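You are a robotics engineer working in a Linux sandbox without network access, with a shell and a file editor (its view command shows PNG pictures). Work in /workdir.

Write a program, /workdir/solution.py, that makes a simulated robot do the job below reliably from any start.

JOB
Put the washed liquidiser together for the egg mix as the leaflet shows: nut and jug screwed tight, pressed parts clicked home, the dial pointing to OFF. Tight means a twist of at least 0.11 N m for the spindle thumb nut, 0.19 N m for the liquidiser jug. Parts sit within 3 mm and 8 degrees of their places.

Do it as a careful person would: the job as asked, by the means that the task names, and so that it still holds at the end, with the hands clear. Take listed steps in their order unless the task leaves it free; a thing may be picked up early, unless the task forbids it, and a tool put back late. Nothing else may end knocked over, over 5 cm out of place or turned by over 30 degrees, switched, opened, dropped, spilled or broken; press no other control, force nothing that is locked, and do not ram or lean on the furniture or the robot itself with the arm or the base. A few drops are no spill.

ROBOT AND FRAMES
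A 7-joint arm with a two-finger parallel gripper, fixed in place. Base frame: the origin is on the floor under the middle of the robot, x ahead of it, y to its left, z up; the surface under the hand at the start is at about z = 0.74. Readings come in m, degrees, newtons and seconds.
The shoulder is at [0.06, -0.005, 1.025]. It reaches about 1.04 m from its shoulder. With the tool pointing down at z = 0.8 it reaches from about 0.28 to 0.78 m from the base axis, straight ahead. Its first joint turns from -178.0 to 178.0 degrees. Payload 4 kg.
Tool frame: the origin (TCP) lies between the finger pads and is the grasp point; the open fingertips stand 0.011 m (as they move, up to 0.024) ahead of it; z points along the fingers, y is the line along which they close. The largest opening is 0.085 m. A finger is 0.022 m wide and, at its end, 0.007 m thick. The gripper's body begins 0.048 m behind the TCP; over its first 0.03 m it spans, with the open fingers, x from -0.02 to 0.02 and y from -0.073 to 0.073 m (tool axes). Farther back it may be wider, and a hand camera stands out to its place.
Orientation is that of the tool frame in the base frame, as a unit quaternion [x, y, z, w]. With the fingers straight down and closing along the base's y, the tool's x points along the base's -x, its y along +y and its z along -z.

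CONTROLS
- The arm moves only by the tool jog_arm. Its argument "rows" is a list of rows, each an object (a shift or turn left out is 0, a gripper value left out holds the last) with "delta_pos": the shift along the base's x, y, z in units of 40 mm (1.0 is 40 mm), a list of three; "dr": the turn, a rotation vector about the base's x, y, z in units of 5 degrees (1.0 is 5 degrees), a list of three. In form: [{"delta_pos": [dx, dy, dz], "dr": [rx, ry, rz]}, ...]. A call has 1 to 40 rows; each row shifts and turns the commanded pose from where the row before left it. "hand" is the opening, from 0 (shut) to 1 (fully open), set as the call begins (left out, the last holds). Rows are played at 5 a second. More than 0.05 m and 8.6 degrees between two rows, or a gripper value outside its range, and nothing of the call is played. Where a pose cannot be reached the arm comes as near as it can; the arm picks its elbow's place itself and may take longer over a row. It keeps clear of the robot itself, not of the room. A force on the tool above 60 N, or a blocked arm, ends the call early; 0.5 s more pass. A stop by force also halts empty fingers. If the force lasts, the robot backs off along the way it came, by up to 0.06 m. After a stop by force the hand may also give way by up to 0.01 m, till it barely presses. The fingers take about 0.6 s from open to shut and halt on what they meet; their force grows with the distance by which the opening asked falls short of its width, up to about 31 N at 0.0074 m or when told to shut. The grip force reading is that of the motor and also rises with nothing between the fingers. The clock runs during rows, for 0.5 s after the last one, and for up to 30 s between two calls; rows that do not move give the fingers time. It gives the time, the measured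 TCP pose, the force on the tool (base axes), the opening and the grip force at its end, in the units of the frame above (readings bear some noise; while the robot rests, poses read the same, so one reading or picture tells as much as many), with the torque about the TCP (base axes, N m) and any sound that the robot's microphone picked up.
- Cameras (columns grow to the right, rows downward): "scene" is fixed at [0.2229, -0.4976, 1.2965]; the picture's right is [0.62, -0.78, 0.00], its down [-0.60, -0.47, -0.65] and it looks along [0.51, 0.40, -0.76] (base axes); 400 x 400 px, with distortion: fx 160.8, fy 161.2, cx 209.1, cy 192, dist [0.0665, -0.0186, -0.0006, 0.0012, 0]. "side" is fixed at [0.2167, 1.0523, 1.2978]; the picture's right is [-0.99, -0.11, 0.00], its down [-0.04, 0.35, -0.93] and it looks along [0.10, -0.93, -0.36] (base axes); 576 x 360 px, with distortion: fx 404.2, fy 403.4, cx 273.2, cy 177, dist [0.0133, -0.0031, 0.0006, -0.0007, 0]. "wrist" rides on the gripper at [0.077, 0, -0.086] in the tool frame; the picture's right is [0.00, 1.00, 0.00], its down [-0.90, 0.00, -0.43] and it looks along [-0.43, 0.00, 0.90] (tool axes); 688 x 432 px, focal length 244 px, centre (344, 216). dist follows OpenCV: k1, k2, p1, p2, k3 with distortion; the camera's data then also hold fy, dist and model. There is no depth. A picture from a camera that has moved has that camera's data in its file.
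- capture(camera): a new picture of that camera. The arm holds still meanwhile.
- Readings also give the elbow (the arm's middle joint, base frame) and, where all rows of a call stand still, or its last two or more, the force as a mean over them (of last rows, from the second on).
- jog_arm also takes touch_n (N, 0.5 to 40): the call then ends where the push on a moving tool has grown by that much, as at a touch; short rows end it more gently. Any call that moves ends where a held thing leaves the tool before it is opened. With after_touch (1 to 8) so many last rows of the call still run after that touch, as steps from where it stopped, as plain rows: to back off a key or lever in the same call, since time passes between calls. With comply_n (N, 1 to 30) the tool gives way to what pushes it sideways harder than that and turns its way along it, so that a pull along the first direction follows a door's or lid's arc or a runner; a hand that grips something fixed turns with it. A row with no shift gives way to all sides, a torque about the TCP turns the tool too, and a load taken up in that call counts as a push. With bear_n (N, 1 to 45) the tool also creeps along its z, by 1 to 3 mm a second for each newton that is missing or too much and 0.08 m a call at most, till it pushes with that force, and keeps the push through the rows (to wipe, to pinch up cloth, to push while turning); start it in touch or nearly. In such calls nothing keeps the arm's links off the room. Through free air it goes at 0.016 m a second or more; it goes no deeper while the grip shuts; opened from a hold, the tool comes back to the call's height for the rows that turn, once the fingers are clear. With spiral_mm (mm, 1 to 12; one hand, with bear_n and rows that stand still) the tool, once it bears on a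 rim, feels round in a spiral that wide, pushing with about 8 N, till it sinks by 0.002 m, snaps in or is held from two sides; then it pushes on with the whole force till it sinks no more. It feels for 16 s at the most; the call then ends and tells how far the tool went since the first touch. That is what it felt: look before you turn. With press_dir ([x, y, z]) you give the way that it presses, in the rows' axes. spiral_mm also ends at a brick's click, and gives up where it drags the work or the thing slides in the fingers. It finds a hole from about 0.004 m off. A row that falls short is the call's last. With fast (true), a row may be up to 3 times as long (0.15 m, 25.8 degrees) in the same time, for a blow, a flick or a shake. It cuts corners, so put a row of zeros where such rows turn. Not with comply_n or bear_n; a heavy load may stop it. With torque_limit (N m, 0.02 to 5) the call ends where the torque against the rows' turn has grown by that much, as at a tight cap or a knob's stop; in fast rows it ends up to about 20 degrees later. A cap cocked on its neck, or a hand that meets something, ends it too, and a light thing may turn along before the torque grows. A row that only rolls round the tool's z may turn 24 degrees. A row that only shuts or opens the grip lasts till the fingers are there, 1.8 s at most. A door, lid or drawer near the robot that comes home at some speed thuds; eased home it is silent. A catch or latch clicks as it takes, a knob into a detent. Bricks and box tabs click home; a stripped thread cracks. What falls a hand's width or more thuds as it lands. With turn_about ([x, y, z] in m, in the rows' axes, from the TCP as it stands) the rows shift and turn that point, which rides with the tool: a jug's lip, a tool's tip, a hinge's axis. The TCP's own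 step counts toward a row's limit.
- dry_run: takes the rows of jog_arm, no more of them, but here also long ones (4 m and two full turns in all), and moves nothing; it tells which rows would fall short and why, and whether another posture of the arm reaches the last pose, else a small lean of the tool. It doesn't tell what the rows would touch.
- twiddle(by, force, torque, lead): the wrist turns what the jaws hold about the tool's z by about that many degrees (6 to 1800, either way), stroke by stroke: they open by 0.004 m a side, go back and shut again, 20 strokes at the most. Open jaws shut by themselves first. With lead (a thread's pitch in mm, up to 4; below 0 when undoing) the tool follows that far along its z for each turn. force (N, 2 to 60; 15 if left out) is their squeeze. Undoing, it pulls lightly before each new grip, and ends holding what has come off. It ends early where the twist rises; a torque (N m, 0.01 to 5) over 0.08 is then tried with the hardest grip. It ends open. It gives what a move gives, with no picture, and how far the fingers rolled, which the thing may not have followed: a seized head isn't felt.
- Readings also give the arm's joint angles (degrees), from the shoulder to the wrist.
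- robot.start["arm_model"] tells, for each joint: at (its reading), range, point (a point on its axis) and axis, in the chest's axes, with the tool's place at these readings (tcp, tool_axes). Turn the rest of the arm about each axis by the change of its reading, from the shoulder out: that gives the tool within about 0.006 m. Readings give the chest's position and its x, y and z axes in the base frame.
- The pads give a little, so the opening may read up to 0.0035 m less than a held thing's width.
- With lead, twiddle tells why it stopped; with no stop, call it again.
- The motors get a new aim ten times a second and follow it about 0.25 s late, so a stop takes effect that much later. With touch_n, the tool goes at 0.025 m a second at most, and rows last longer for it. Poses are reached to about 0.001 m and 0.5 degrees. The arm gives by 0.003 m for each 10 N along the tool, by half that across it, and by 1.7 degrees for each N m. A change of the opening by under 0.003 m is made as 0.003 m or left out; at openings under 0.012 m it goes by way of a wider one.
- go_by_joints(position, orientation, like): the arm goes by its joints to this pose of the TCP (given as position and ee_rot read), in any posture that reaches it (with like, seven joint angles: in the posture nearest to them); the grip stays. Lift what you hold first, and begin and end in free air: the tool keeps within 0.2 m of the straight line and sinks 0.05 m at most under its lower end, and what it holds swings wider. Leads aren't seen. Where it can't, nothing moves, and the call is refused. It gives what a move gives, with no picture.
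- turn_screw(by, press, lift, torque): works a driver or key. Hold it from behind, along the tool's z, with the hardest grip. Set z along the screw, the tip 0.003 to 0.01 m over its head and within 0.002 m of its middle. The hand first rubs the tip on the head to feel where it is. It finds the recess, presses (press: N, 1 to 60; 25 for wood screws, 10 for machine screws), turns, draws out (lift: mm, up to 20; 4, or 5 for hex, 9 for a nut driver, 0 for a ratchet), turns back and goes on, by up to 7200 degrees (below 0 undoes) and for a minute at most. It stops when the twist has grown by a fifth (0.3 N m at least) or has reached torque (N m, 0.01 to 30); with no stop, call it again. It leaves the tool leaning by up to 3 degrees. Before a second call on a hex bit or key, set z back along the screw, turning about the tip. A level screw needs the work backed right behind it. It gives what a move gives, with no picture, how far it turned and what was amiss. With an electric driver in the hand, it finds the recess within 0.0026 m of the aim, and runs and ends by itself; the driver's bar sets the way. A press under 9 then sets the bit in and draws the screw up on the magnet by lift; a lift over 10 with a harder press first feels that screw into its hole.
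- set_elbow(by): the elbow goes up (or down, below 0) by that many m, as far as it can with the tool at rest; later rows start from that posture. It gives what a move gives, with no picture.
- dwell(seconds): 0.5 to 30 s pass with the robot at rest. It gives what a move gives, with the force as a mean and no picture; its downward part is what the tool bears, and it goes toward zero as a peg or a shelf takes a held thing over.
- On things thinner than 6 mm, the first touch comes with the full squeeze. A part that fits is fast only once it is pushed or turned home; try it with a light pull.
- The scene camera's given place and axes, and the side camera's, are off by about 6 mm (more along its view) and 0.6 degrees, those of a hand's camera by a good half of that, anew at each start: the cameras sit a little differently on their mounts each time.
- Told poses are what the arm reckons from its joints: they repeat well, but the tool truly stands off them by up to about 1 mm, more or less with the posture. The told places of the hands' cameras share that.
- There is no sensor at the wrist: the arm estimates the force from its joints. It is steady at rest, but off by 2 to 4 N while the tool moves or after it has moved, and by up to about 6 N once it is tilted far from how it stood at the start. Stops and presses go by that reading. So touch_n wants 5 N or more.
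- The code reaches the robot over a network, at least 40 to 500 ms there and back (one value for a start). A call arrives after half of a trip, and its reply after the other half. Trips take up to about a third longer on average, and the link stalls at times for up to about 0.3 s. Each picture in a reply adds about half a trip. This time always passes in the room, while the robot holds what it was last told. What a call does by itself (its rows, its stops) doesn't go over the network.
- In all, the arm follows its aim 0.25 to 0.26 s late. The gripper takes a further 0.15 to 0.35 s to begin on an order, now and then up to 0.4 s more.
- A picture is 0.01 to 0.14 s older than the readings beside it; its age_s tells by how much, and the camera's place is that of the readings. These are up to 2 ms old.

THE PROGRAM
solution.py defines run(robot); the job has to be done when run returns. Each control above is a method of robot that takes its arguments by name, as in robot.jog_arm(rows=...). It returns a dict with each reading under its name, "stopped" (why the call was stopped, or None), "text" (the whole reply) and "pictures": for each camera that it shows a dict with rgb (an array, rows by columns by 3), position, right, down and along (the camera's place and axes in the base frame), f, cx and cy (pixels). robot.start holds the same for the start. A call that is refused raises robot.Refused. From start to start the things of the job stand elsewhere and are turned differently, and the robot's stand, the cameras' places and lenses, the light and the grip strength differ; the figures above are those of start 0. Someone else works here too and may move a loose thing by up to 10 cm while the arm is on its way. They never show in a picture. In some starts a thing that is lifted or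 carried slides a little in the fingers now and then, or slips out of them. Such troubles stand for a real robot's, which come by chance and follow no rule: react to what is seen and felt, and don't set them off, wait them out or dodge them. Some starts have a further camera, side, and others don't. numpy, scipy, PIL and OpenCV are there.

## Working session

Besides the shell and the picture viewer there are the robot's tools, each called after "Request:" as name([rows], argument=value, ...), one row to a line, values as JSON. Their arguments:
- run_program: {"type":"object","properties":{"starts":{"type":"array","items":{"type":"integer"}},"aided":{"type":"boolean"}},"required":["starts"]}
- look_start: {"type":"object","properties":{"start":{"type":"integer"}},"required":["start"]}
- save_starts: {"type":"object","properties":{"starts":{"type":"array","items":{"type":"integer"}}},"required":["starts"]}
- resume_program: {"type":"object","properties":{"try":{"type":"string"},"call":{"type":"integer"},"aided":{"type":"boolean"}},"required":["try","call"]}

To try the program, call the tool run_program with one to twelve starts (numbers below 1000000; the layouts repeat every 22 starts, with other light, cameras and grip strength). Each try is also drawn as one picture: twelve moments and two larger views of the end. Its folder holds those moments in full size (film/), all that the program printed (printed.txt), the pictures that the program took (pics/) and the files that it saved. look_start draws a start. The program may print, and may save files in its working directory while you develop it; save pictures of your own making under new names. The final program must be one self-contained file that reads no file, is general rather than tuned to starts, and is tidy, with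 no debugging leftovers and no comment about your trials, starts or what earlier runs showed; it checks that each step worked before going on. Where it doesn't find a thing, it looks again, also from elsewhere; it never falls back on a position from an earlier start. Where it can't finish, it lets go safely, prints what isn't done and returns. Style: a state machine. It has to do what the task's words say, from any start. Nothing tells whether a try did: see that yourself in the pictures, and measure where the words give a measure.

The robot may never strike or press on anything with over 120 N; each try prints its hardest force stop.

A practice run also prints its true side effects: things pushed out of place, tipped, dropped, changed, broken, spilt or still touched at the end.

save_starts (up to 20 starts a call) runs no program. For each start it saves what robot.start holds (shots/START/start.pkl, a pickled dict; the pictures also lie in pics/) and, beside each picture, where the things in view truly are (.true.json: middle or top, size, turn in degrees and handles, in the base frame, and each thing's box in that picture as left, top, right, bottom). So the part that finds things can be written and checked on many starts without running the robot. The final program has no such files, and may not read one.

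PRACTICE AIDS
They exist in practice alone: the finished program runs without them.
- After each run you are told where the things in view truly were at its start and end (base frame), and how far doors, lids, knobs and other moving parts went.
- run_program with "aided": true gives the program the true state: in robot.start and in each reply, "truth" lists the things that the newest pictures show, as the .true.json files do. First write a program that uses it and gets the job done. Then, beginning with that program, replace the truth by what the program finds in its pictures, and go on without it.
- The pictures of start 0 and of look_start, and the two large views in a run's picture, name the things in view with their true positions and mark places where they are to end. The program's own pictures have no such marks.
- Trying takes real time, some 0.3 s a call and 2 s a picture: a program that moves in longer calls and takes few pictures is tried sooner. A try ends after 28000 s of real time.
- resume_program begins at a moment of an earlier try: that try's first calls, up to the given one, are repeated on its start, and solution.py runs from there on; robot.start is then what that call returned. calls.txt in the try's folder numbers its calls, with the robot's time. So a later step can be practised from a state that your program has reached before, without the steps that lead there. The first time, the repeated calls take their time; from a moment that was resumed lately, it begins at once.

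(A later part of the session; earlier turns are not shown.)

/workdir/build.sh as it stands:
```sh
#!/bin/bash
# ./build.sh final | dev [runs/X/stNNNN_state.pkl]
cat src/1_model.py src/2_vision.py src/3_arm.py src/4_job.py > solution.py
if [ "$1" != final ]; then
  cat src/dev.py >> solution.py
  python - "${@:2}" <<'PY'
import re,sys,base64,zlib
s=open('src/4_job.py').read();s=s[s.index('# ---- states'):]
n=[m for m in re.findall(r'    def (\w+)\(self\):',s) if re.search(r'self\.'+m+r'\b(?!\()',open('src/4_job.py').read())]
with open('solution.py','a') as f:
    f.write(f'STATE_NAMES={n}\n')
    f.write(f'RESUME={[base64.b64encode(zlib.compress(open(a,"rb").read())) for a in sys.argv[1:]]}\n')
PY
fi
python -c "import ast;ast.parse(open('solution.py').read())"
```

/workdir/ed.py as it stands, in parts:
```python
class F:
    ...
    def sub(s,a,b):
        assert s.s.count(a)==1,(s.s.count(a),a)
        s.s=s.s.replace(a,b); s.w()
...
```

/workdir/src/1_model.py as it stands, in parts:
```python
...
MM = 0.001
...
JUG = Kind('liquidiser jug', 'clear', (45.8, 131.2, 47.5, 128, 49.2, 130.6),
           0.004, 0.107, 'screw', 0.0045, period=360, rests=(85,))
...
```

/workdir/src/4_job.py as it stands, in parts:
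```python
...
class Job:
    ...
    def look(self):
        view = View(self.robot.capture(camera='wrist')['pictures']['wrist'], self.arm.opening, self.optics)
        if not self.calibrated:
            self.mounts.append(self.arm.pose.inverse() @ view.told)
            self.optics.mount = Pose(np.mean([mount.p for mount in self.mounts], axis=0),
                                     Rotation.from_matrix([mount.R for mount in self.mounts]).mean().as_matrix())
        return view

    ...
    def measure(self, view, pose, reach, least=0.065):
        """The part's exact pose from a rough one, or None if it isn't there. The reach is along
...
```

```bash
cd /workdir && cat src/4_job.py
```

```text
# ---------------------------------------------------------------------------- the table

class Table:
    """What has been seen on the table, and where it is bare."""
    CELL = 0.01
    ROLLING = 0.2  # how far from the other parts a fallen one is looked for

    def __init__(self):
        self.sightings = []
        ticks = np.arange(-1.2, 1.2, self.CELL)
        self.grid = np.stack(np.meshgrid(ticks, ticks, [TABLE]), -1)[:, :, 0]
        self.bare = np.zeros(self.grid.shape[:2], bool)
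        self.base_place, self.outline = None, None
        self.fallen = set()  # the kinds of which a part may no longer be upright

    def plausible(self, sighting):
        """Loose parts don't stand in the base, and a fallen one doesn't roll far."""
        if self.base_place is None:
            return True
        return span(sighting.middle - self.base_place) > BASE.radius and (
            sighting.kind not in self.fallen
            or cv2.pointPolygonTest(self.outline, sighting.middle[:2], True) > -self.ROLLING)

    def note(self, view, close=False):
        """Takes in a view and gives its sightings. A close look overrules what was known."""
        wood = (view.paints['wood'] * view.unhidden(10)).astype(np.float32)
        self.bare |= (sample(wood, view.project(self.grid)) > 0.99) & (view.slant(self.grid) < 60)
        fresh = list(filter(self.plausible, view.find_all(self.fallen)))
        if close:
            empty = wood * ~view.paints['clear']
            self.sightings = [old for old in self.sightings if sample(
                empty, view.project(old.pose @ circle(0.8 * old.kind.radius, 0.005))).mean() < 0.9]
        for new in fresh:
            near = [old for old in self.sightings if span(old.middle - new.middle)
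                    < (JUG.radius if old.kind is new.kind is JUG else 0.02)]
            score = new.score * cos(view.slant(new.middle)) + sum(old.score for old in near if old.kind is new.kind)
            overruled = close and view.slant(new.middle) < 25
            self.sightings = [old for old in self.sightings
                              if not (old in near and (overruled or old.kind is new.kind))]
            self.sightings.append(Sighting(new.kind, new.pose, score))
        return fresh

    def expect(self, kind, pose):
        """Makes this the first place to look for a part."""
        self.sightings.append(Sighting(kind, pose, 1 + sum(s.score for s in self.likeliest(kind))))

    def forget(self, kind, pose):
        """Drops all that was seen on the place of a part."""
        place, radius = middle_of(kind, pose), max(kind.radius, 0.012)
        self.sightings = [old for old in self.sightings if span(old.middle - place) > radius]

    def likeliest(self, kind):
        return best_first(sighting for sighting in self.sightings if sighting.kind is kind)[:kind.count]

    def mark_out(self, base):
        """The ground that the parts span is table, also where they hide it."""
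        self.base_place = base.p
        self.sightings = [old for old in self.sightings if old.kind is not BASE and self.plausible(old)]
        parts = [Sighting(BASE, base, 1)] + [sighting for kind in PARTS for sighting in self.likeliest(kind)]
        self.outline = hull(np.array([part.pose.p[:2] for part in parts]))
        self.bare |= clearance(self.grid, [b for part in parts for b in blocks_of(part.kind, part.pose)]) < 0.02

    def blocks(self):
        return [b for s in self.sightings if s.kind is not BASE for b in blocks_of(s.kind, s.pose)]

    def headroom(self, points):
        """How far points stay over unknown things such as the leaflet, taken as steep hills."""
        hills = np.minimum(2 * self.CELL * ndimage.distance_transform_edt(~self.bare), 0.28)
        heights = sample(hills.astype(np.float32), (points - self.grid[0, 0])[..., :2] / self.CELL)
        return np.where(heights > 0.01, points[..., 2] - TABLE - heights, 1.0)

    def room(self, blocks):
        """Places among the parts, and the free radius round each."""
        inside = np.zeros(self.bare.shape, np.uint8)
        cv2.fillConvexPoly(inside, ((self.outline - self.grid[0, 0, :2]) / self.CELL).astype(np.int32), 1)
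        places = self.grid[inside > 0]
        to_unknown = self.CELL * ndimage.distance_transform_edt(self.bare)[inside > 0]
        to_outline = self.CELL * ndimage.distance_transform_edt(inside)[inside > 0]
        return places, np.minimum.reduce([clearance(places, blocks), to_unknown, to_outline + 0.05])


# ---------------------------------------------------------------------------- the job

class Job:
    """The state machine. Each state is a method that gives the next state, or None at the end."""
    ATTEMPTS = 14          # grips for one step
    SEARCHES = 4           # sweeps of the table for one step
    # The views of the base: the hand's roll, and how much nearer to the robot and higher it stands.
    BASE_VIEWS = (-140, 0, 0), (-80, 0.13, 0.02), (0, 0, 0.07), (80, 0.13, 0.02), (140, 0, 0)
    HOVER = 0.006          # between a held part and the top of what it goes onto
    NUT_TORQUE, NUT_PITCH = 0.2, 0.001
    JUG_TORQUE, JUG_PITCH = 0.3, 0.004
    JUG_RUN = 344          # how far the jug turns freely on its thread

    def __init__(self, robot):
        self.robot, self.arm, self.table = robot, Arm(robot), Table()
        self.optics, self.mounts = Optics(None), []
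        self.base, self.calibrated = None, False
        self.fitted = {}       # the steps that are done, with each part's pose on the base
        self.step = None       # the step whose part is being handled
        self.early = False     # that part is only being brought nearer
        self.brought = set()
        self.part = None       # its pose when it was last at rest
        self.hold = None       # its pose in the tool frame, while it is held
        self.grip, self.fits = None, False
        self.seated = None     # the height of the TCP with the part on its seat
        self.turned = 0        # how far it has been screwed on
        self.barred = []       # tool poses that the hand did not get to
        self.counts = Counter()
        self.trouble = None

    def run(self):
        state = self.begin
        while state:
            try:
                state = state()
            except Slipped:
                state = self.lost
            except (Blocked, self.robot.Refused) as error:
                state = self.retry('moves', 6, self.back_off, f'the arm could not move ({error})')

    def retry(self, what, limit, state, trouble):
        """Gives a state, unless this step has needed it too often."""
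        self.counts[self.step, what] += 1
        return state if self.counts[self.step, what] <= limit else self.give_up(trouble)

    def try_grip(self, state):
        return self.retry('grips', self.ATTEMPTS, state, f'the {self.kind.name} could not be fitted')

    def look_again(self):
        return self.retry('looks', 25, self.locate, f'the {self.kind.name} was not found')

    def give_up(self, trouble):
        """Gives the next way of ending that hasn't been tried."""
        self.trouble = self.trouble or trouble
        self.counts['endings'] += 1
        return {1: self.back_off, 2: self.lower}.get(self.counts['endings'], self.report)

    @property
    def kind(self):
        return self.step.kind

    @property
    def fastened(self):
        """Whether the part has clicked home or is on its thread."""
        return self.arm.clicked or self.turned > 0

    @property
    def level(self):
        """The TCP's height for going from place to place."""
        tallest = max([0.155] + [step.seat[2] + step.kind.height for step in STEPS
                                 if step in self.fitted or step is self.step and self.fastened])
        return TABLE + tallest + 0.045 + (self.kind.grip_height if self.hold else 0)

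    def open_wide(self):
        if self.arm.opening < WIDE_OPEN - 0.005:
            self.arm.move(self.arm.raised(self.arm.aim, self.level))
            self.arm.set_hand(WIDE_OPEN)

    def let_go(self, opening):
        self.hold = None
        self.arm.set_hand(opening)
        self.arm.move(self.arm.within_reach(self.arm.aim @ Pose(-0.045 * Z)), stride=0.015)

    # ---- looking

    def look(self):
        view = View(self.robot.capture(camera='wrist')['pictures']['wrist'], self.arm.opening, self.optics)
        if not self.calibrated:
            self.mounts.append(self.arm.pose.inverse() @ view.told)
            self.optics.mount = Pose(np.mean([mount.p for mount in self.mounts], axis=0),
                                     Rotation.from_matrix([mount.R for mount in self.mounts]).mean().as_matrix())
        return view

    def look_down_on(self, place):
        """Takes a view from over a place."""
        azimuth, distance = self.arm.azimuth(place), np.clip(self.arm.distance(place), 0.38, 0.8)
        R = facing(azimuth, np.interp(distance, (0.4, 0.7), (10, 25)))
        spot = self.arm.place(azimuth, distance, self.level) - R @ self.optics.mount.p * FLAT
        self.arm.travel(self.arm.within_reach(Pose(spot, R)), self.level)
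        return self.look()

    def measure(self, view, pose, reach, least=0.065):
        """The part's exact pose from a rough one, or None if it isn't there. The reach is along
        the tool's x and y."""
        axes = turn(Z, bearing(view.tool.R[:, 1]) + 90)
        sighting = view.align(self.kind, pose, reach, axes=axes)
        if sighting.score < least:
            return None
        if self.kind is COLLAR or self.kind is STAR and not self.hold:
            return view.along_lugs(self.kind, sighting.pose, 10 if self.hold else self.kind.period / 2)
        return view.along_mark(sighting.pose) if self.kind is DIAL and pose.tilt < 10 else sighting.pose

    def refit_base(self, view):
        """Follows the base, which is loose. Gives False if the view doesn't show it in its place."""
        sighting = view.align(BASE, self.base, 4 * MM, 2)
        if sighting.score > 0.08:
            self.base = sighting.pose
        return sighting.score > 0.08

    def seat(self, step):
        """The seat in the room. The parts on the spindle follow the collar's small play."""
        place = np.array(step.seat)
        for done, pose in self.fitted.items():
            if done.kind in (COLLAR, RING, JUG, LID):
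                place[:2] = pose.p[:2]
        return self.base @ Pose(place).turned(step.yaw)

    # ---- planning

    def base_blocks(self, steps):
        pins = [block(self.seat(step), *PIN) for step in STEPS if step.seat[2] <= DECK and step is not self.step]
        return blocks_of(BASE, self.base) + pins + [b for step in steps for b in blocks_of(
            step.kind, self.base @ self.fitted.get(step, Pose(step.seat)))]

    def cost(self, tools, opening, blocks, wanted, headroom=0.035):
        """For each tool pose: low if it is roomy and easy on the wrist, infinite if out of reach."""
        hand = hand_points(opening)
        points = np.array([np.vstack([tool @ hand, self.arm.forearm_points(tool)]) for tool in tools])
        gaps = np.where(points[..., 2].min(1) < TABLE - MM, 0, clearance(points, blocks).min(1))
        cramped = np.maximum(1 - gaps / wanted, 0)
        overhung = np.clip(-self.table.headroom(points).min(1) / 0.03, 0, 3)
        rolls = np.array([self.arm.roll(tool) for tool in tools]) / 150
        reached = [self.arm.reaches(tool) and self.arm.reaches(tool.moved(headroom * Z)) for tool in tools]
        barred = [sum(span(tool.p - old.p) < 0.02 and tool.R[:, 0] @ old.R[:, 0] > 0.9 for old in self.barred)
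                  for tool in tools]
        return np.where(reached, 4 * cramped + 10 * (gaps < 0.5 * MM) + overhung + rolls ** 2
                        + np.multiply(3, barred), np.inf)

    def seat_cost(self, step, tools, grip):
        neighbours = [other for other in STEPS if other is not step and other.seat[2] <= DECK]
        cost = self.cost(tools, grip.release, self.base_blocks(neighbours), 0.005,
                         self.entry(step) + self.HOVER + 0.002)
        if step.kind is NUT:  # the wrist needs room to turn it clockwise
            cost += [abs(self.arm.roll(tool) - 70) / 50 for tool in tools]
        return cost

    @staticmethod
    def entry(step):
        """How far over its seat a part comes clear of the pin, spindle or rim that takes it."""
        if step.kind in (RING, DISC, STAR, NUT):
            return SPINDLE_TOP - step.seat[2]
        return {COLLAR: 0.018, JUG: 0.042}.get(step.kind, 0.012)

    def ways_to_seat(self, step, grip):
        """The tool poses that put a part on its seat with this grip."""
        return [self.seat(step).turned(angle) @ grip.tool for angle in range(0, 360, step.kind.period or 5)]

    def fitting_tilts(self, step):
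        """The tilts of the fingers for fitting a part: mostly none, unless the seat is too far for that."""
        if step.kind in (JUG, LID, STOPPER):
            return [0] if step.kind is JUG else [0, 5, 10, 15]
        over_seat = (self.seat(step) @ grip_on(step.kind, 0).tool).moved((self.entry(step) + 2 * self.HOVER) * Z)
        needed = round(180 - self.arm.within_reach(over_seat).tilt)
        return sorted({0, needed, 2 * needed})

    def plan(self, step, part, steps_done):
        """Chooses a grip. Gives it, and whether it also serves for fitting the part."""
        kind = step.kind
        blocks = self.table.blocks() + self.base_blocks(steps_done) + lug_blocks(kind, part)

        def ranked(grips):
            tools = [part @ grip.tool for grip in grips]
            costs = self.cost(tools, max(grip.approach for grip in grips), blocks, 0.012)
            costs += [(180 - tool.tilt) / 15 + grip.down.tilt / 7 for tool, grip in zip(tools, grips)]
            return [(costs[index], grips[index]) for index in np.argsort(costs) if np.isfinite(costs[index])]

        def upright(tilts, by_wall):
            choices = product(range(0, 360, 10), tilts, (1, -1) if by_wall else (0,))
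            return ranked([grip_on(kind, *choice) for choice in choices])

        if part.tilt > 10 and kind is JUG:  # if its mouth is out of reach, it is first turned round by its neck
            top = bearing(part.R[:, 2])
            by_neck = ranked([grip_on_fallen(kind, part, *way) for tilt in range(0, 45, 5)
                              for way in ((top, tilt), (top + 180, -tilt))])
            direct = []
            indirect = ranked(righting_grips(kind, part)) + [(cost + 10, grip) for cost, grip in by_neck]
        elif part.tilt > 10:
            headings = bearing(part.R[:, 2]) + np.arange(0, 360, 15 if part.tilt > 170 else 90)
            direct = []
            indirect = ranked([grip_on_fallen(kind, part, *choice) for choice in product(headings, TILTS)])
        else:
            direct = [(cost + self.seat_cost(step, self.ways_to_seat(step, grip), grip).min(), grip)
                      for tilt in self.fitting_tilts(step)
                      for cost, grip in upright([tilt], kind is JUG)[:None if kind.period else 1]]
< truncated lines 287-421 >
...                 and span(found.middle - np.array([seat.p, *taken])).min() > 0.006):
                    self.part = found.pose
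                    return self.inspect
        guess = Pose(seat.p + self.kind.travel * Z)
        found = view.align(self.kind, guess, 4 * MM, 30 if self.kind is STAR else 0)
        if found.score > 0.14 and not self.table.likeliest(self.kind)[self.kind.count - len(taken) - 1:]:
            self.part = view.along_handle(found.pose) if self.kind is JUG else self.measure(view, found.pose, MM)
            if self.part:
                return self.approach
        return self.look_again()

    def inspect(self):
        """A fallen part may lie on its side or on its head: looks at it closely from two sides."""
        body = self.part @ hull_points(self.kind)
        place = middle_of(self.kind, self.part) * FLAT + body[:, 2].min() * Z
        over = place * FLAT + (body[:, 2].max() + 0.035) * Z
        tools = [self.arm.within_reach(Pose(over + rise * Z, facing(heading)) @ Pose((0.025 + 0.6 * rise) * X))
                 for rise in (0, 0.04, 0.08, 0.12) for heading in range(0, 360, 15)]
        costs = self.cost(tools, WIDE_OPEN, self.table.blocks() + self.base_blocks(self.fitted), 0.02, 0)
        costs += [50 * tool.p[2] for tool in tools]
        partners = np.roll(np.arange(len(tools)).reshape(4, -1), 6, axis=1).ravel()
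        first = (costs + costs[partners]).argmin()
        views = []
        for index in (first, partners[first]):
            self.come_down(tools[index], 0)
            views.append(self.look())
        found = how_it_lies(views, self.kind, place)
        self.part = found.pose if found.pose.tilt > 10 else self.measure(views[-1], found.pose, 2 * MM)
        if self.part and found.score > 1:
            return self.approach
        self.table.forget(self.kind, Pose(place))
        return self.look_again()

    def approach(self):
        """Chooses a grip and lowers the open fingers round the part."""
        self.table.forget(self.kind, self.part)
        self.grip, self.fits = self.plan(self.step, self.part, STEPS[:STEPS.index(self.step)])
        if self.early and not self.fits:
            self.grip, _ = self.plan(self.step, self.part, self.fitted)
        self.table.expect(self.kind, self.part)
        if self.early and self.fits:
            self.brought.add(self.step)
            return self.choose
        if not self.grip:
            return self.retry('plans', 1, self.locate, f'the {self.kind.name} is out of reach')
        tool = self.part @ self.grip.tool
        depth = min(self.kind.height - self.kind.grip_height, 0.025) + 0.015
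        by_rim = self.kind is JUG and self.grip.width == JUG.width
        self.arm.set_hand(self.grip.approach)
        arrived = self.come_down(tool, depth, self.part.R[:, 2] if by_rim else Z)
        if arrived and self.arm.move(tool, stride=0.004, touch_n=7) and np.linalg.norm(self.arm.aim.p - tool.p) > MM:
            self.barred.append(tool)
            arrived = False
        return self.try_grip(self.take if arrived else self.locate)

    def take(self):
        """Centres the fingers on the part, if it is still there, and grips it."""
        view = self.look()
        found = self.measure(view, self.part, 6 * MM)
        if found and view.apart(found, self.part) > 2 * MM:
            self.arm.move(self.arm.aim.moved(found.p - self.part.p), stride=0.003)
            self.part = found
            return self.try_grip(self.take)
        if found:
            self.arm.set_hand(self.grip.width if self.grip.width > self.grip.approach else 0)
            if abs(self.arm.opening - self.grip.width) < 0.0035:
                self.hold = view.tool.inverse() @ (found if self.fits else self.part)
                self.hold.p[1] = self.grip.tool.inverse().p[1]
                self.table.forget(self.kind, self.part)
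                self.arm.lift(0.03, stride=0.015)
                return self.line_up if self.fits else self.put_down
            self.arm.set_hand(self.grip.approach)
        if self.part.tilt > 10:
            self.let_go(self.grip.approach)
        if self.counts[self.step, 'grips'] > 1:
            self.table.fallen.add(self.kind)
        return self.locate

    def put_down(self):
        """Sets the held part on a free place within easy reach, to take it afresh."""
        tool = self.way_down()
        if not self.come_down(tool, 0.025) and self.arm.aim.p[2] > tool.p[2] + 0.03:
            self.table.note(self.look_down_on(tool.p), close=True)
            return self.retry('places', 3, self.put_down, f'no place was free for the {self.kind.name}')
        self.arm.touch_down(0.032)
        self.table.expect(self.kind, tool @ self.grip.tool.inverse())
        self.let_go(self.grip.approach)
        return self.back_off if self.trouble else self.locate

    def lost(self):
        """The part has slipped out: it will lie near the place under the hand."""
        self.hold = None
        if not self.fastened:
            self.table.fallen.add(self.kind)
            self.table.expect(self.kind, Pose(self.arm.pose.p * FLAT + TABLE * Z))
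        return self.retry('slips', self.ATTEMPTS, self.back_off, f'the {self.kind.name} kept slipping')

    # ---- states: fitting a part

    def line_up(self):
        """Holds the part just over its seat, and measures both in one view."""
        tools = self.ways_to_seat(self.step, self.grip)
        goal = tools[self.seat_cost(self.step, tools, self.grip).argmin()]
        if not self.come_down(goal, self.entry(self.step) + self.HOVER):
            return self.follow_base
        view = self.look()
        if not self.refit_base(view) and self.kind not in (LID, STOPPER):
            return self.follow_base
        expected = view.tool @ self.hold
        held = self.measure(view, expected, (7 * MM, 3 * MM if self.kind in WALL_RADIUS else 0), least=0.03)
        if not held or span(held.p - expected.p) > 2.5 * MM or abs(wrap(held.yaw - expected.yaw)) > 6:
            self.table.fallen.add(self.kind)
            if not held:
                self.table.expect(self.kind, self.part)
            return self.put_down
        # One view can't tell a slide across the fingers from one along them, so half of it counts.
        held = held.moved((expected.p - held.p) / 2)
        seat = self.seat(self.step)
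        spin = wrap(seat.yaw - held.yaw, self.kind.period) if self.kind in (DIAL, COLLAR) else 0
        self.arm.move(self.arm.aim.moved((seat.p - held.p) * FLAT).turned(spin))
        self.seated = self.arm.aim.p[2] + seat.p[2] - held.p[2]
        return self.insert

    def follow_base(self):
        """Looks from above whether the base has moved. If it hasn't, the part has, in the fingers."""
        for sighting in self.look_down_on(self.base.p).find_base():
            shift = span(sighting.pose @ self.step.seat - self.base @ self.step.seat)
            self.base = sighting.pose
            if shift > 3 * MM:
                return self.retry('follows', 3, self.line_up, 'the liquidiser base kept moving')
        return self.put_down

    def insert(self):
        """Lowers the part till it touches. If it stands too high it has missed; then it feels round."""
        above, slack = self.arm.aim, 0.002 if self.kind.fastening == 'rest' else 0.004
        for offset in [0 * Z, *circle(1.5 * MM, 0, 4)[[0, 2, 1, 3]]]:
            self.arm.move(above.moved(above.R @ offset * FLAT))
            touched = self.arm.touch_down(above.p[2] - self.seated + 0.006)
            if self.arm.clicked or touched and self.arm.pose.p[2] < self.seated + self.kind.travel + slack:
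                self.part = self.arm.aim @ self.hold
                return {'press': self.press, 'rest': self.release,
                        'screw': self.screw_nut if self.kind is NUT else self.screw_jug}[self.kind.fastening]
            self.arm.lift(above.p[2] - self.arm.aim.p[2], stride=0.01)
            if not touched:
                break
        self.table.fallen.add(self.kind)
        return self.put_down

    def press(self):
        """Pushes harder and harder, by aiming below the seat, till the part clicks."""
        for depth in (0.011, 0.004, 0.004):
            if not self.arm.clicked:
                self.arm.lift(-depth, stride=0.0015)
        self.arm.relax()
        if self.arm.clicked:
            return self.release
        self.arm.lift(0.02, stride=0.005)
        self.table.fallen.add(self.kind)
        return self.put_down

    def screw_nut(self):
        """Runs the nut down by two turns, or till the twist rises."""
        stopped = self.arm.call('twiddle', by=720, lead=self.NUT_PITCH / MM, torque=self.NUT_TORQUE)
        self.arm.aim = self.arm.pose
        self.turned += self.arm.reading['fingers rolled']
        self.let_go(self.grip.approach)
        if 'torque asked' in stopped and self.turned > 1080:
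            return self.check
        return self.retry('strokes', 8, self.regrip_nut, 'the nut did not come tight')

    def regrip_nut(self):
        """Unwinds the wrist, and centres the open fingers on the nut again."""
        sunk = min(self.turned / 360 * self.NUT_PITCH, NUT.travel)
        tool = (self.part @ self.grip.tool).moved(-sunk * Z)
        self.arm.swing(tool.moved(0.045 * Z))
        self.arm.touch_down(0.045, force=7)
        return self.screw_nut

    def screw_jug(self):
        """Turns the jug by its wall, at last slowly, till the torque stops it twice at one place
        or begins to prise the fingers apart."""
        stopped, opening = False, self.arm.opening
        while stroke := self.jug_stroke(self.arm.aim):
            left = self.JUG_RUN - self.turned
            angle, stride = (4, 0.7) if stopped else (min(left, 156), 4) if left > 4 else (max(left + 23, 8), 0.7)
            before = self.arm.pose
            try:
                stopped = self.arm.screw(self.seat(self.step).p, min(angle, stroke), stride,
                                         self.JUG_PITCH, self.JUG_TORQUE)
            finally:
                angle = (before.yaw - self.arm.pose.yaw + 90) % 360 - 90
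                self.turned += angle
                self.part = screwed(self.part, self.part.p, angle, self.JUG_PITCH)
            if stopped and angle < 1.5 or self.arm.opening > opening + 0.6 * MM:
                if self.turned > self.JUG_RUN:
                    return self.release
                break
        self.let_go(self.grip.release)
        return self.retry('strokes', 15, self.regrip_jug, 'the jug did not come tight')

    def regrip_jug(self):
        """Takes the jug's wall where the next stroke is longest."""
        jug = Pose(self.seat(self.step).p * FLAT + self.part.p * Z).turned(self.part.yaw)
        grips = [grip_on(JUG, heading, 0, side) for heading, side in product(range(0, 360, 5), (1, -1))
                 if abs(wrap(heading + 90 * side)) > 35]
        grips = [grip for grip in grips if self.arm.reaches(jug @ grip.tool @ Pose(-0.035 * Z))
                 and self.arm.roll(jug @ grip.tool) < 140]
        self.grip = max(grips, default=self.grip, key=lambda grip: self.jug_stroke(jug @ grip.tool)
                        - 0.1 * abs(self.arm.roll(jug @ grip.tool) - 90))
        tool = jug @ self.grip.tool
        self.arm.set_hand(self.grip.approach)
        if self.arm.travel(tool @ Pose(-0.035 * Z), tool.p[2] + 0.05) or self.arm.move(tool, touch_n=7):
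            raise Blocked('the fingers met the rim of the jug')
        self.arm.set_hand(0)
        self.hold = self.grip.tool.inverse()
        return self.screw_jug

    def release(self):
        if self.kind is RING:  # the fingers can draw well clear of it only above the spindle's boss
            self.arm.set_hand(self.grip.release)
            self.arm.lift(0.008, stride=0.002)
        self.let_go(self.grip.approach if self.kind is RING else self.grip.release)
        return self.check

    def check(self):
        """Looks whether the part sits on its seat."""
        self.arm.set_hand(WIDE_OPEN)
        view = self.look()
        self.refit_base(view)
        seat = self.seat(self.step)
        expected = Pose(seat.p).turned(self.part.yaw)
        found = self.measure(view, expected, 5 * MM)
        if self.kind is RING and (heading := view.leaning_ring(seat)) is not None:
            self.part = Pose(seat.p).turned(heading)
            return self.retry('nudges', 4, self.nudge_ring, 'the seal ring lies askew')
        askew = found and self.kind in (DIAL, COLLAR) and abs(wrap(found.yaw - seat.yaw, self.kind.period)) > 8
        if askew and self.kind is DIAL:
            return self.give_up('the dial does not point to OFF')
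        if askew or not found or span(found.p - seat.p) > 3 * MM:
            if not self.fastened:
                self.table.fallen.add(self.kind)
                return self.search_base
            found = expected  # the click or the torque has shown that it is home
        self.fitted[self.step] = self.base.inverse() @ found
        return self.choose

    def nudge_ring(self):
        """Slides the ring's high side off the collar's rim with one finger, so that it drops in."""
        outward = self.part.R[:, 0]
        over_rim = self.part.p * FLAT + (TABLE + COLLAR_TOP + 0.002 + tip_ahead(WIDE_OPEN)) * Z
        tool = min((Pose(over_rim, facing(self.part.yaw + side)) for side in (-90, 90)),
                   key=lambda pose: abs(self.arm.roll(pose)))
        if self.come_down(tool.moved(0.012 * outward), 0):
            self.arm.move(tool.moved((WALL_RADIUS[RING] - WIDE_OPEN / 2) * outward), stride=0.003, touch_n=7)
            self.arm.move(tool, stride=0.006)
        self.arm.move(self.arm.aim.moved(0.02 * Z), tool.moved(0.04 * Z))
        return self.check

    # ---- states: ending

    def back_off(self):
        """Gets the hand empty and clear; then goes on, unless the job is done or given up."""
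        if self.hold and not self.fastened:
            return self.put_down
        if self.hold:
            self.let_go(self.grip.release)
        self.arm.move(self.arm.raised(self.arm.aim, self.level))
        if self.trouble or len(self.fitted) == len(STEPS):
            return self.report
        if self.fastened:
            return {NUT: self.regrip_nut, JUG: self.regrip_jug}.get(self.kind, self.check)
        return self.locate if self.base else self.survey

    def lower(self):
        """Sets a part down right where the hand is."""
        if self.hold:
            self.arm.touch_down(self.arm.aim.p[2] - TABLE, force=7)
            self.let_go(self.grip.approach)
        return self.back_off

    def report(self):
        waiting = [step.kind.name for step in STEPS if step not in self.fitted]
        if waiting:
            print(f'Stopped: {self.trouble}. Not fitted: {", ".join(waiting)}.')
        else:
            print('The liquidiser is put together.')


def run(robot):
    Job(robot).run()
```

```bash
cd /workdir && sed -n 284,424p src/4_job.py
```

```text
            direct = [(cost + self.seat_cost(step, self.ways_to_seat(step, grip), grip).min(), grip)
                      for tilt in self.fitting_tilts(step)
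                      for cost, grip in upright([tilt], kind is JUG)[:None if kind.period else 1]]
            indirect = upright(range(0, 55, 5), kind in WALL_RADIUS)
        choices = [(cost, grip, True) for cost, grip in direct] + [(cost + 8, grip, False) for cost, grip in indirect]
        cost, grip, fits = min(choices, key=lambda choice: choice[0], default=(np.inf, None, False))
        return (grip, fits) if np.isfinite(cost) else (None, False)

    def way_down(self):
        """The tool pose for setting the held part down where it can best be taken again."""
        kind, grip = self.kind, self.grip
        blocks = self.table.blocks() + self.base_blocks(self.fitted)
        places, room = self.table.room(blocks)
        wanted = kind.radius + (0.07 if kind is JUG or grip.down.tilt > 45 else 0.05)
        merit = (np.minimum(room, wanted) - 0.05 * span(places - self.arm.aim.p)
                 - np.maximum(np.abs(self.arm.distance(places) - 0.52) - 0.07, 0))
        choices = []
        for _ in range(8):
            spot = Pose(places[merit.argmax()])
            parts = [spot.turned(angle) @ grip.down for angle in range(0, 360, 15)]
            tools = [part @ grip.tool for part in parts]
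            gaps = clearance(np.array([tool @ self.hold @ hull_points(kind) for tool in tools]), blocks).min(1)
            costs = self.cost(tools, grip.approach, blocks, 0.02) + 100 * (np.maximum(0.03 - gaps, 0) - merit.max())
            if grip.down.tilt > 45:
                costs += np.min([self.cost([part @ way.tool for part in parts], way.approach, blocks, 0.02)
                                 for way in righting_grips(kind, grip.down)], 0).clip(max=20)
            choices += zip(costs, tools)
            merit[span(places - spot.p) < 0.05] = -1
        return min(choices, key=lambda choice: choice[0])[1]

    def jug_stroke(self, tool):
        """How far the arm can turn the jug from a tool pose."""
        for angle in range(0, 180, 4):
            pose = screwed(tool, self.seat(self.step).p, angle + 4, self.JUG_PITCH)
            if not self.arm.reaches(pose.moved(0.01 * Z)) or self.arm.roll(pose) < -135:
                break
        return angle

    def come_down(self, tool, height, up=Z):
        """Travels to a height over a tool pose. Gives False, and bars the pose, if that fails."""
        self.barred.append(tool)
        touched = self.arm.travel(tool.moved(height * up), self.level)
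        if not touched:
            self.barred.pop()
        return not touched

    # ---- states: getting to know the table

    def begin(self):
        self.arm.set_hand(WIDE_OPEN)
        self.arm.lift(max(TABLE + 0.33 - self.arm.aim.p[2], 0))
        return self.survey

    def survey(self):
        """Sweeps the table in two arcs, which lie differently each time."""
        offset = (0, 13, -13)[self.counts['surveys'] % 3]
        self.counts['surveys'] += 1
        self.arm.move(self.arm.raised(self.arm.aim, max(self.level, TABLE + 0.3)))
        views = []
        for azimuths, distance, tilt in (((-80, -50, -20, 10, 40), 0.40, 20), ((40, 10, -20, -50, -80), 0.62, 33)):
            for azimuth in np.add(azimuths, offset):
                self.arm.swing(Pose(self.arm.place(azimuth, distance, TABLE + 0.36), facing(azimuth, tilt)))
                views.append(self.look())
        if not self.calibrated:
            self.optics.wood = wood_colour(views)
        for view in views:
            self.table.note(view)
        return self.locate if self.base else self.find_base

    def find_base(self):
        """Looks at the base from several sides, which also calibrates the camera."""
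        for sighting in self.table.likeliest(BASE):
            self.table.sightings.remove(sighting)
            views = [self.look_down_on(sighting.pose.p)]
            for sighting in views[0].find_base():
                middle = sighting.pose @ (-0.02 * Y)
                azimuth, distance = self.arm.azimuth(middle), self.arm.distance(middle)
                for roll, nearer, rise in self.BASE_VIEWS:
                    spot = self.arm.place(azimuth, max(distance - nearer, 0.29), self.level + rise)
                    self.arm.swing(self.arm.within_reach(Pose(spot, facing(azimuth + roll))))
                    views.append(self.look())
                base, misfit = calibrate(views, sighting.pose, self.optics)
                if misfit < 0.5:
                    self.base, self.calibrated = base, True
                    self.table.mark_out(base)
                    return self.choose
                self.optics.error = Pose(0 * Z)
        return self.retry('searches', self.SEARCHES, self.survey, 'the liquidiser base was not found')

    def choose(self):
        """Takes up the next step. Before the jug goes on, it brings in what the jug would bar."""
        waiting = [step for step in STEPS if step not in self.fitted]
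        if not waiting:
            return self.back_off
        self.step, self.early = waiting[0], False
        self.arm.clicked, self.turned = False, 0
        if self.kind is JUG:
            for step in waiting[1:]:
                if step not in self.brought:
                    self.step, self.early = step, True
        return self.locate

    # ---- states: taking a part

    def locate(self):
        """Looks straight down on where the part was last seen."""
        self.open_wide()
        for sighting in self.table.likeliest(self.kind)[:1]:
            view = self.look_down_on(sighting.middle)
            self.table.sightings.remove(sighting)
            if self.kind is JUG and all(span(jug.middle - sighting.middle) > 0.02 for jug in view.find_jug()):
                self.table.fallen.add(JUG)
            for found in self.table.note(view, close=True):
                if found.kind is self.kind and span(found.middle - sighting.middle) < 0.02:
                    if self.kind in self.table.fallen and self.kind.rests and self.kind is not JUG:
                        self.part = found.pose
                        return self.inspect
                    self.part = self.measure(view, found.pose, 2 * MM)
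                    if self.part:
                        return self.approach
                    self.table.forget(self.kind, found.pose)
            if self.kind in self.table.fallen and span(sighting.middle - self.base.p) < 0.15:
                return self.search_base
            return self.look_again()
        if self.counts[self.step, 'searches']:
            self.table.fallen.add(self.kind)
        return self.retry('searches', self.SEARCHES, self.survey, f'the {self.kind.name} was not found')

    def search_base(self):
        """Looks for a fallen part on its seat, and on the base's deck and panel."""
        seat = self.seat(self.step)
        view = self.look_down_on(seat.p)
        self.refit_base(view)
        taken = [self.base @ pose.p for step, pose in self.fitted.items() if step.kind.paint == self.kind.paint]
        for top, level in zip(blocks_of(BASE, self.base), (TABLE + DECK, TABLE + PANEL)):
            for found in view.find_painted(self.kind.paint, [self.kind], level) if self.kind.radius < 0.025 else ():
                if (found.kind is self.kind and clearance(found.middle * FLAT, [top]) < 0
                        and span(found.middle - np.array([seat.p, *taken])).min() > 0.006):
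                    self.part = found.pose
                    return self.inspect
        guess = Pose(seat.p + self.kind.travel * Z)
```

```bash
cd /workdir && grep -n "JUG_NECK" -n src/*.py && sed -n '/^class Grip/,/^def hand_points/p' src/1_model.py && cat src/dev.py
```

```text
src/1_model.py:173:JUG_NECK = 0.029, 0.01
src/1_model.py:337:    points = circle(*JUG_NECK) if kind is JUG else hull_points(kind)
class Grip:
    """A way to hold a part."""
    tool: Pose                # in the part's frame
    approach: float           # the opening on the way to it
    width: float              # the opening on it
    release: float            # the opening that lets it go
    down: Pose = Pose(0 * Z)  # the part's pose over a place on the table, when it is set down there


def grip_on(kind, heading, tilt=0.0, side=0):
    """Across the part, from inside for the soft ring, or (side = 1 or -1) on its wall."""
    anchor = (kind.grip_height + 0.004 * abs(sin(tilt))) * Z
    width, lean = kind.width, 0
    if side:
        anchor = anchor + side * WALL_RADIUS[kind] * turn(Z, heading)[:, 1]
        lean = -side * JUG_TAPER if kind is JUG else 0
        approach, release = 0.026, 0.026
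    elif kind is RING:
        approach, width, release = 0.012, 0.030, 0.019
    else:
        approach, release = min(width + 0.015, WIDE_OPEN), width + 0.007
    R = facing(heading, tilt, lean)
    fingertip = np.array([-0.007 * np.clip(tilt / 25, -1, 1), 0, tip_ahead(width)])
    return Grip(Pose(anchor - R @ fingertip, R), approach, width, release)


def grip_on_fallen(kind, part, heading, tilt):
    """Across a part that isn't upright, with the tilt for setting it down that rights it most."""
    R = facing(heading, tilt)
    points = circle(*JUG_NECK) if kind is JUG else hull_points(kind)
    body = part @ points
    width = np.ptp(body @ R[:, 1])
    anchor = body[span(points) > 0.9 * span(points).max()].mean(0) + 0.003 * R[:, 2]
    anchor[2] = max(anchor[2], body[:, 2].min() + 0.0015 + 0.011 * abs(sin(tilt)))
    tool = part.inverse() @ Pose(anchor - tip_ahead(width) * R[:, 2], R)
    down = min((Pose(0 * Z, facing(0, other) @ tool.R.T) for other in TILTS), key=lambda pose: pose.tilt)
    if down.tilt > part.tilt - 65:
        down = Pose(0 * Z, part.R)
    lowest = (down @ np.vstack([hull_points(kind), tool @ corners(finger_boxes(width)[0])]))[:, 2].min()
    opening = min(width + 0.018, WIDE_OPEN)
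    return Grip(tool, opening, width, opening, down.moved(-lowest * Z))


def righting_grips(kind, part):
    """The grips with which a part on its side can be stood up; for the jug, on the upper side of its rim."""
    if kind is JUG:
        upper = bearing(part.R[2])
        return [grip_on(JUG, upper + aside - 90 * side, tilt, side)
                for aside, tilt, side in product(range(-60, 70, 20), range(-40, 50, 20), (1, -1))]
    top = bearing(part.R[:, 2])
    return [grip_on_fallen(kind, part, *way) for way in ((top, TILTS[0]), (top + 180, TILTS[-1]))]


def block(pose, x, y, top, rounding=0.0):
    """An upright obstacle with rounded corners: middle, half sizes, rounding and top."""
    return pose @ Pose((np.mean(x), np.mean(y), top)), np.array([np.ptp(x), np.ptp(y)]) / 2, rounding


def lug_blocks(kind, pose):
    if kind not in (COLLAR, JUG):
        return []
    x, y, (_, top) = np.array(LUGS[kind]) * MM
    return [block(pose @ lug, x, y, top) for lug in lug_poses(kind)]


def blocks_of(kind, pose):
    if kind is BASE:
        return [block(pose, *(np.multiply(size, MM) for size in sizes)) for sizes in BASE_BLOCKS]
    if pose.tilt > 10:
        body = pose @ hull_points(kind)
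        middle = middle_of(kind, pose) * FLAT
        r = span(body - middle).max()
        return [block(Pose(middle), (-r, r), (-r, r), body[:, 2].max(), r)]
    return [block(pose, (-r, r), (-r, r), top, r) for r, top in kind.rims + MM] + lug_blocks(kind, pose)


def clearance(points, blocks):
    """Each point's distance from the nearest block; below zero inside one."""
    gaps = np.full(points.shape[:-1], 1.0)
    for top, half, rounding in blocks:
        local = top.inverse() @ points
        beyond = np.abs(local[..., :2]) - half + rounding
        aside = span(np.maximum(beyond, 0)) + np.minimum(beyond.max(-1), 0) - rounding
        gaps = np.minimum(gaps, np.maximum(aside, local[..., 2]))
    return gaps



# ======================= development wrapper
import pickle as _pk, time as _time, traceback as _tb
np.set_printoptions(suppress=True, precision=1, linewidth=200)
def LOG(*a):
    with open('log.txt', 'a') as f: print(*a, file=f)
_KIND = {k.name: k for k in PARTS + (BASE,)}
def true_pose(t):
    k = _KIND[t['name']]; p = Pose([*t['centre'][:2], t['foot_top_z'][0] if k is not BASE else .74]).turned(t['yaw'])
    if k is BASE: p = p @ Pose(.031 * Y)
    if k is JUG: p = p @ Pose(-.018 * X)
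    if k is DIAL: p = p.turned(90)
    return p
def _plain(o):
    if isinstance(o, Pose): return ('Pose', o.p, o.R)
    if isinstance(o, Step): return ('Step', STEPS.index(o))
    if isinstance(o, Kind): return ('Kind', o.name)
    if isinstance(o, (Sighting, Grip, Optics, Table)): return ('Obj', type(o).__name__, {k: _plain(v) for k, v in vars(o).items() if k != 'grid'})
    if isinstance(o, dict): return ('Dict', type(o).__name__, [(_plain(k), _plain(v)) for k, v in o.items()])
    if isinstance(o, (list, tuple, set)): return ('Seq', type(o).__name__, [_plain(v) for v in o])
    return o
def _unplain(o):
    if not isinstance(o, tuple): return o
    if o[0] == 'Pose': return Pose(*o[1:])
    if o[0] == 'Step': return STEPS[o[1]]
    if o[0] == 'Kind': return _KIND[o[1]]
    if o[0] == 'Obj':
        c = globals()[o[1]]; x = Table() if c is Table else c.__new__(c); vars(x).update({k: _unplain(v) for k, v in o[2].items()}); return x
    if o[0] == 'Dict': return eval(o[1])({_unplain(k): _unplain(v) for k, v in o[2]})
    return eval(o[1])(_unplain(v) for v in o[2])
def _state(job): return _plain({k: v for k, v in vars(job).items() if k not in ('robot', 'arm', 'mounts') and not callable(v) and not isinstance(v, View)})
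class _Rob:
    def __init__(s, r): s.r = r; s.start = r.start; s.Refused = r.Refused; s.n = 0; s.truth = None; s.state = ''
    def __getattr__(s, name):
        def f(**k):
            s.n += 1
            try: o = getattr(s.r, name)(**k)
            except s.Refused as e: LOG('   REFUSED', s.n, name, {a: b for a, b in k.items() if a != 'rows'}, e); raise
            if name == 'capture':
                s.truth = o.get('truth'); pic = dict(o['pictures'][k['camera']]); pic.pop('rgb')
                _pk.dump(dict(pic=pic, truth=s.truth, opening=s.job.arm.opening, state=s.state, job=_state(s.job)), open(f'c{s.n:04d}.pkl', 'wb'))
            else:
                ex = [l.replace("the force on the tool changed by as much as was asked; the commanded pose now lies on the row's line, as far along as the tool got", 'touch') for l in o['text'].split('\n') if not l.startswith(('chest', 'elbow', 'time', 'position', 'ee_rot', 'force:', 'ft_torque', 'width', 'grip_force', 'joint', 'mean force'))]
                LOG('     .', s.n, name[:3], {a: round(b, 3) for a, b in k.items() if isinstance(b, (int, float))}, 't', o['time'], o['position'], 'F', o['force'], 'w', o['width'], o['grip_force'], 'j', np.round(o['joint angles']).astype(int).tolist(), *ex)
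            return o
        return f
RESUME = None
DROP = 0
TIP = 0
DROP_FROM = 0
def run(robot):
    R = _Rob(robot); job = R.job = Job(R); t0 = _time.time()
    al = View.align
    def align(v, kind, pose, *a, **k):
        s = al(v, kind, pose, *a, **k)
        if {x.name for x in _tb.extract_stack()[-3:]} & {'find_jug', 'find_base', 'find_painted'} and _tb.extract_stack()[-2].name != 'calibrate': return s
        T = [t for t in R.truth or [] if t['name'] == kind.name]; e = ''
        if T:
            t = min(T, key=lambda t: np.linalg.norm(true_pose(t).p - s.pose.p)); tp = true_pose(t); ax = turn(Z, bearing(v.tool.R[:, 1]) + 90)
            e = f"err {(s.pose.p - tp.p) @ ax * 1000} yaw {wrap(s.pose.yaw - tp.yaw, kind.period) if kind.period else 0:.1f} tilt {t['tilt']}"
        LOG('   fit', R.n, kind.name.split()[-1], f'{s.score:.2f}', 'shift', ((s.pose.p - pose.p) @ turn(Z, bearing(v.tool.R[:, 1]) + 90) * 1000)[:2], e)
        return s
    View.align = align
    def hook(name):
        f = getattr(job, name)
        def g():
            R.state = name
            LOG('STATE', name, job.step.kind.name.split()[-1] if job.step else '', 'call', R.n, f'real {_time.time() - t0:.0f} cpu {_time.process_time():.0f}', *([f'touch {1000 * (job.arm.pose.p[2] - job.seated):.1f}'] if name in ('press', 'release', 'screw_nut') else []), *([f'turned {job.turned:.0f}'] if job.step and job.kind in (JUG, NUT) else []))
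            _pk.dump(dict(job=_state(job), aim=_plain(job.arm.aim), state=name, n=R.n), open(f'st{R.n:04d}_{name}.pkl', 'wb'))
            if TIP and name == 'choose':
                if job.step: return None
                job.step, job.early = STEPS[12], True
                jug = job.table.likeliest(JUG)[0].pose; a = job.arm.azimuth(jug.p) + np.random.default_rng(int(jug.p[0] * 1e5)).uniform(-TIP, TIP)
                d = turn(Z, a)[:, 0]; job.arm.set_hand(0); LOG('   tipping towards', a)
                t = job.arm.within_reach(Pose(jug.p + 0.11 * d + 0.135 * Z, facing(job.arm.azimuth(jug.p))))
                job.arm.travel(t.moved(-0.1 * d), job.level); job.arm.move(t.moved(-0.02 * d), stride=0.01); job.arm.move(t.moved(0.07 * Z), stride=0.02)
                return job.locate
            if DROP and name == 'line_up' and STEPS.index(job.step) >= DROP_FROM and not job.counts[job.step, 'injected']:
                job.counts[job.step, 'injected'] = 1
                rng = np.random.default_rng(R.n)
                job.arm.lift(rng.uniform(0, 0.01 if job.kind is JUG else DROP))
                if job.kind.rests and rng.random() < 0.6: job.arm.move(job.arm.aim.turned(rng.uniform(25, 40), job.arm.aim.R[:, 1]))
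                job.arm.set_hand(job.grip.approach); LOG('   injected drop'); raise Slipped
            return f()
        setattr(job, name, g)
    for n in STATE_NAMES: hook(n)
    if RESUME:
        import base64, zlib
        d = min((_pk.loads(zlib.decompress(base64.b64decode(r))) for r in RESUME), key=lambda d: span(_unplain(d['aim']).p - job.arm.pose.p)); vars(job).update(_unplain(d['job'])); job.arm.aim = _unplain(d['aim']); R.n = d['n']; job.begin = getattr(job, d['state'])
    try: job.run()
    except Exception: LOG('CRASH', _tb.format_exc()); print('CRASH')
    LOG('END', len(job.fitted), job.trouble, f'real {_time.time() - t0:.0f}')
```

```bash
cd /workdir && cat ed.py && python - <<'E'
from ed import F
f=F('4')
f.sub('''        view = self.look()
        found = self.measure(view, self.part, 6 * MM)
''','''        view = self.look()
        by_neck = self.kind is JUG and self.grip.width > JUG.width  # from there its rim is out of view
        found = self.part if by_neck else self.measure(view, self.part, 6 * MM)
''')
E
ls runs/037_start14/st*take* runs/037_start16/st*take* runs/037_start17/st*take*
```

```text
class F:
    def __init__(s,n): s.n=[f for f in __import__('glob').glob('/workdir/src/*.py') if f.split('/')[-1].startswith(n)][0]; s.s=open(s.n).read()
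    def sub(s,a,b):
        assert s.s.count(a)==1,(s.s.count(a),a)
        s.s=s.s.replace(a,b); s.w()
    def between(s,a,b,new):
        assert s.s.count(a)==1,(s.s.count(a),a)
        i=s.s.index(a);j=s.s.index(b,i+1);s.s=s.s[:i]+new+s.s[j:]; s.w()
    def w(s): open(s.n,'w').write(s.s)
runs/037_start14/st0084_take.pkl
runs/037_start14/st0100_take.pkl
runs/037_start14/st0116_take.pkl
runs/037_start14/st0132_take.pkl
runs/037_start14/st0148_take.pkl
runs/037_start16/st0084_take.pkl
runs/037_start16/st0100_take.pkl
runs/037_start16/st0116_take.pkl
runs/037_start16/st0132_take.pkl
runs/037_start16/st0148_take.pkl
runs/037_start17/st0063_take.pkl
runs/037_start17/st0079_take.pkl
runs/037_start17/st0095_take.pkl
runs/037_start17/st0111_take.pkl
runs/037_start17/st0127_take.pkl
```

```bash
cd /workdir && ./build.sh dev && echo "TIP=45;Job.ATTEMPTS=6;Job.SEARCHES=2" >> solution.py
```

```text
(no output)
```

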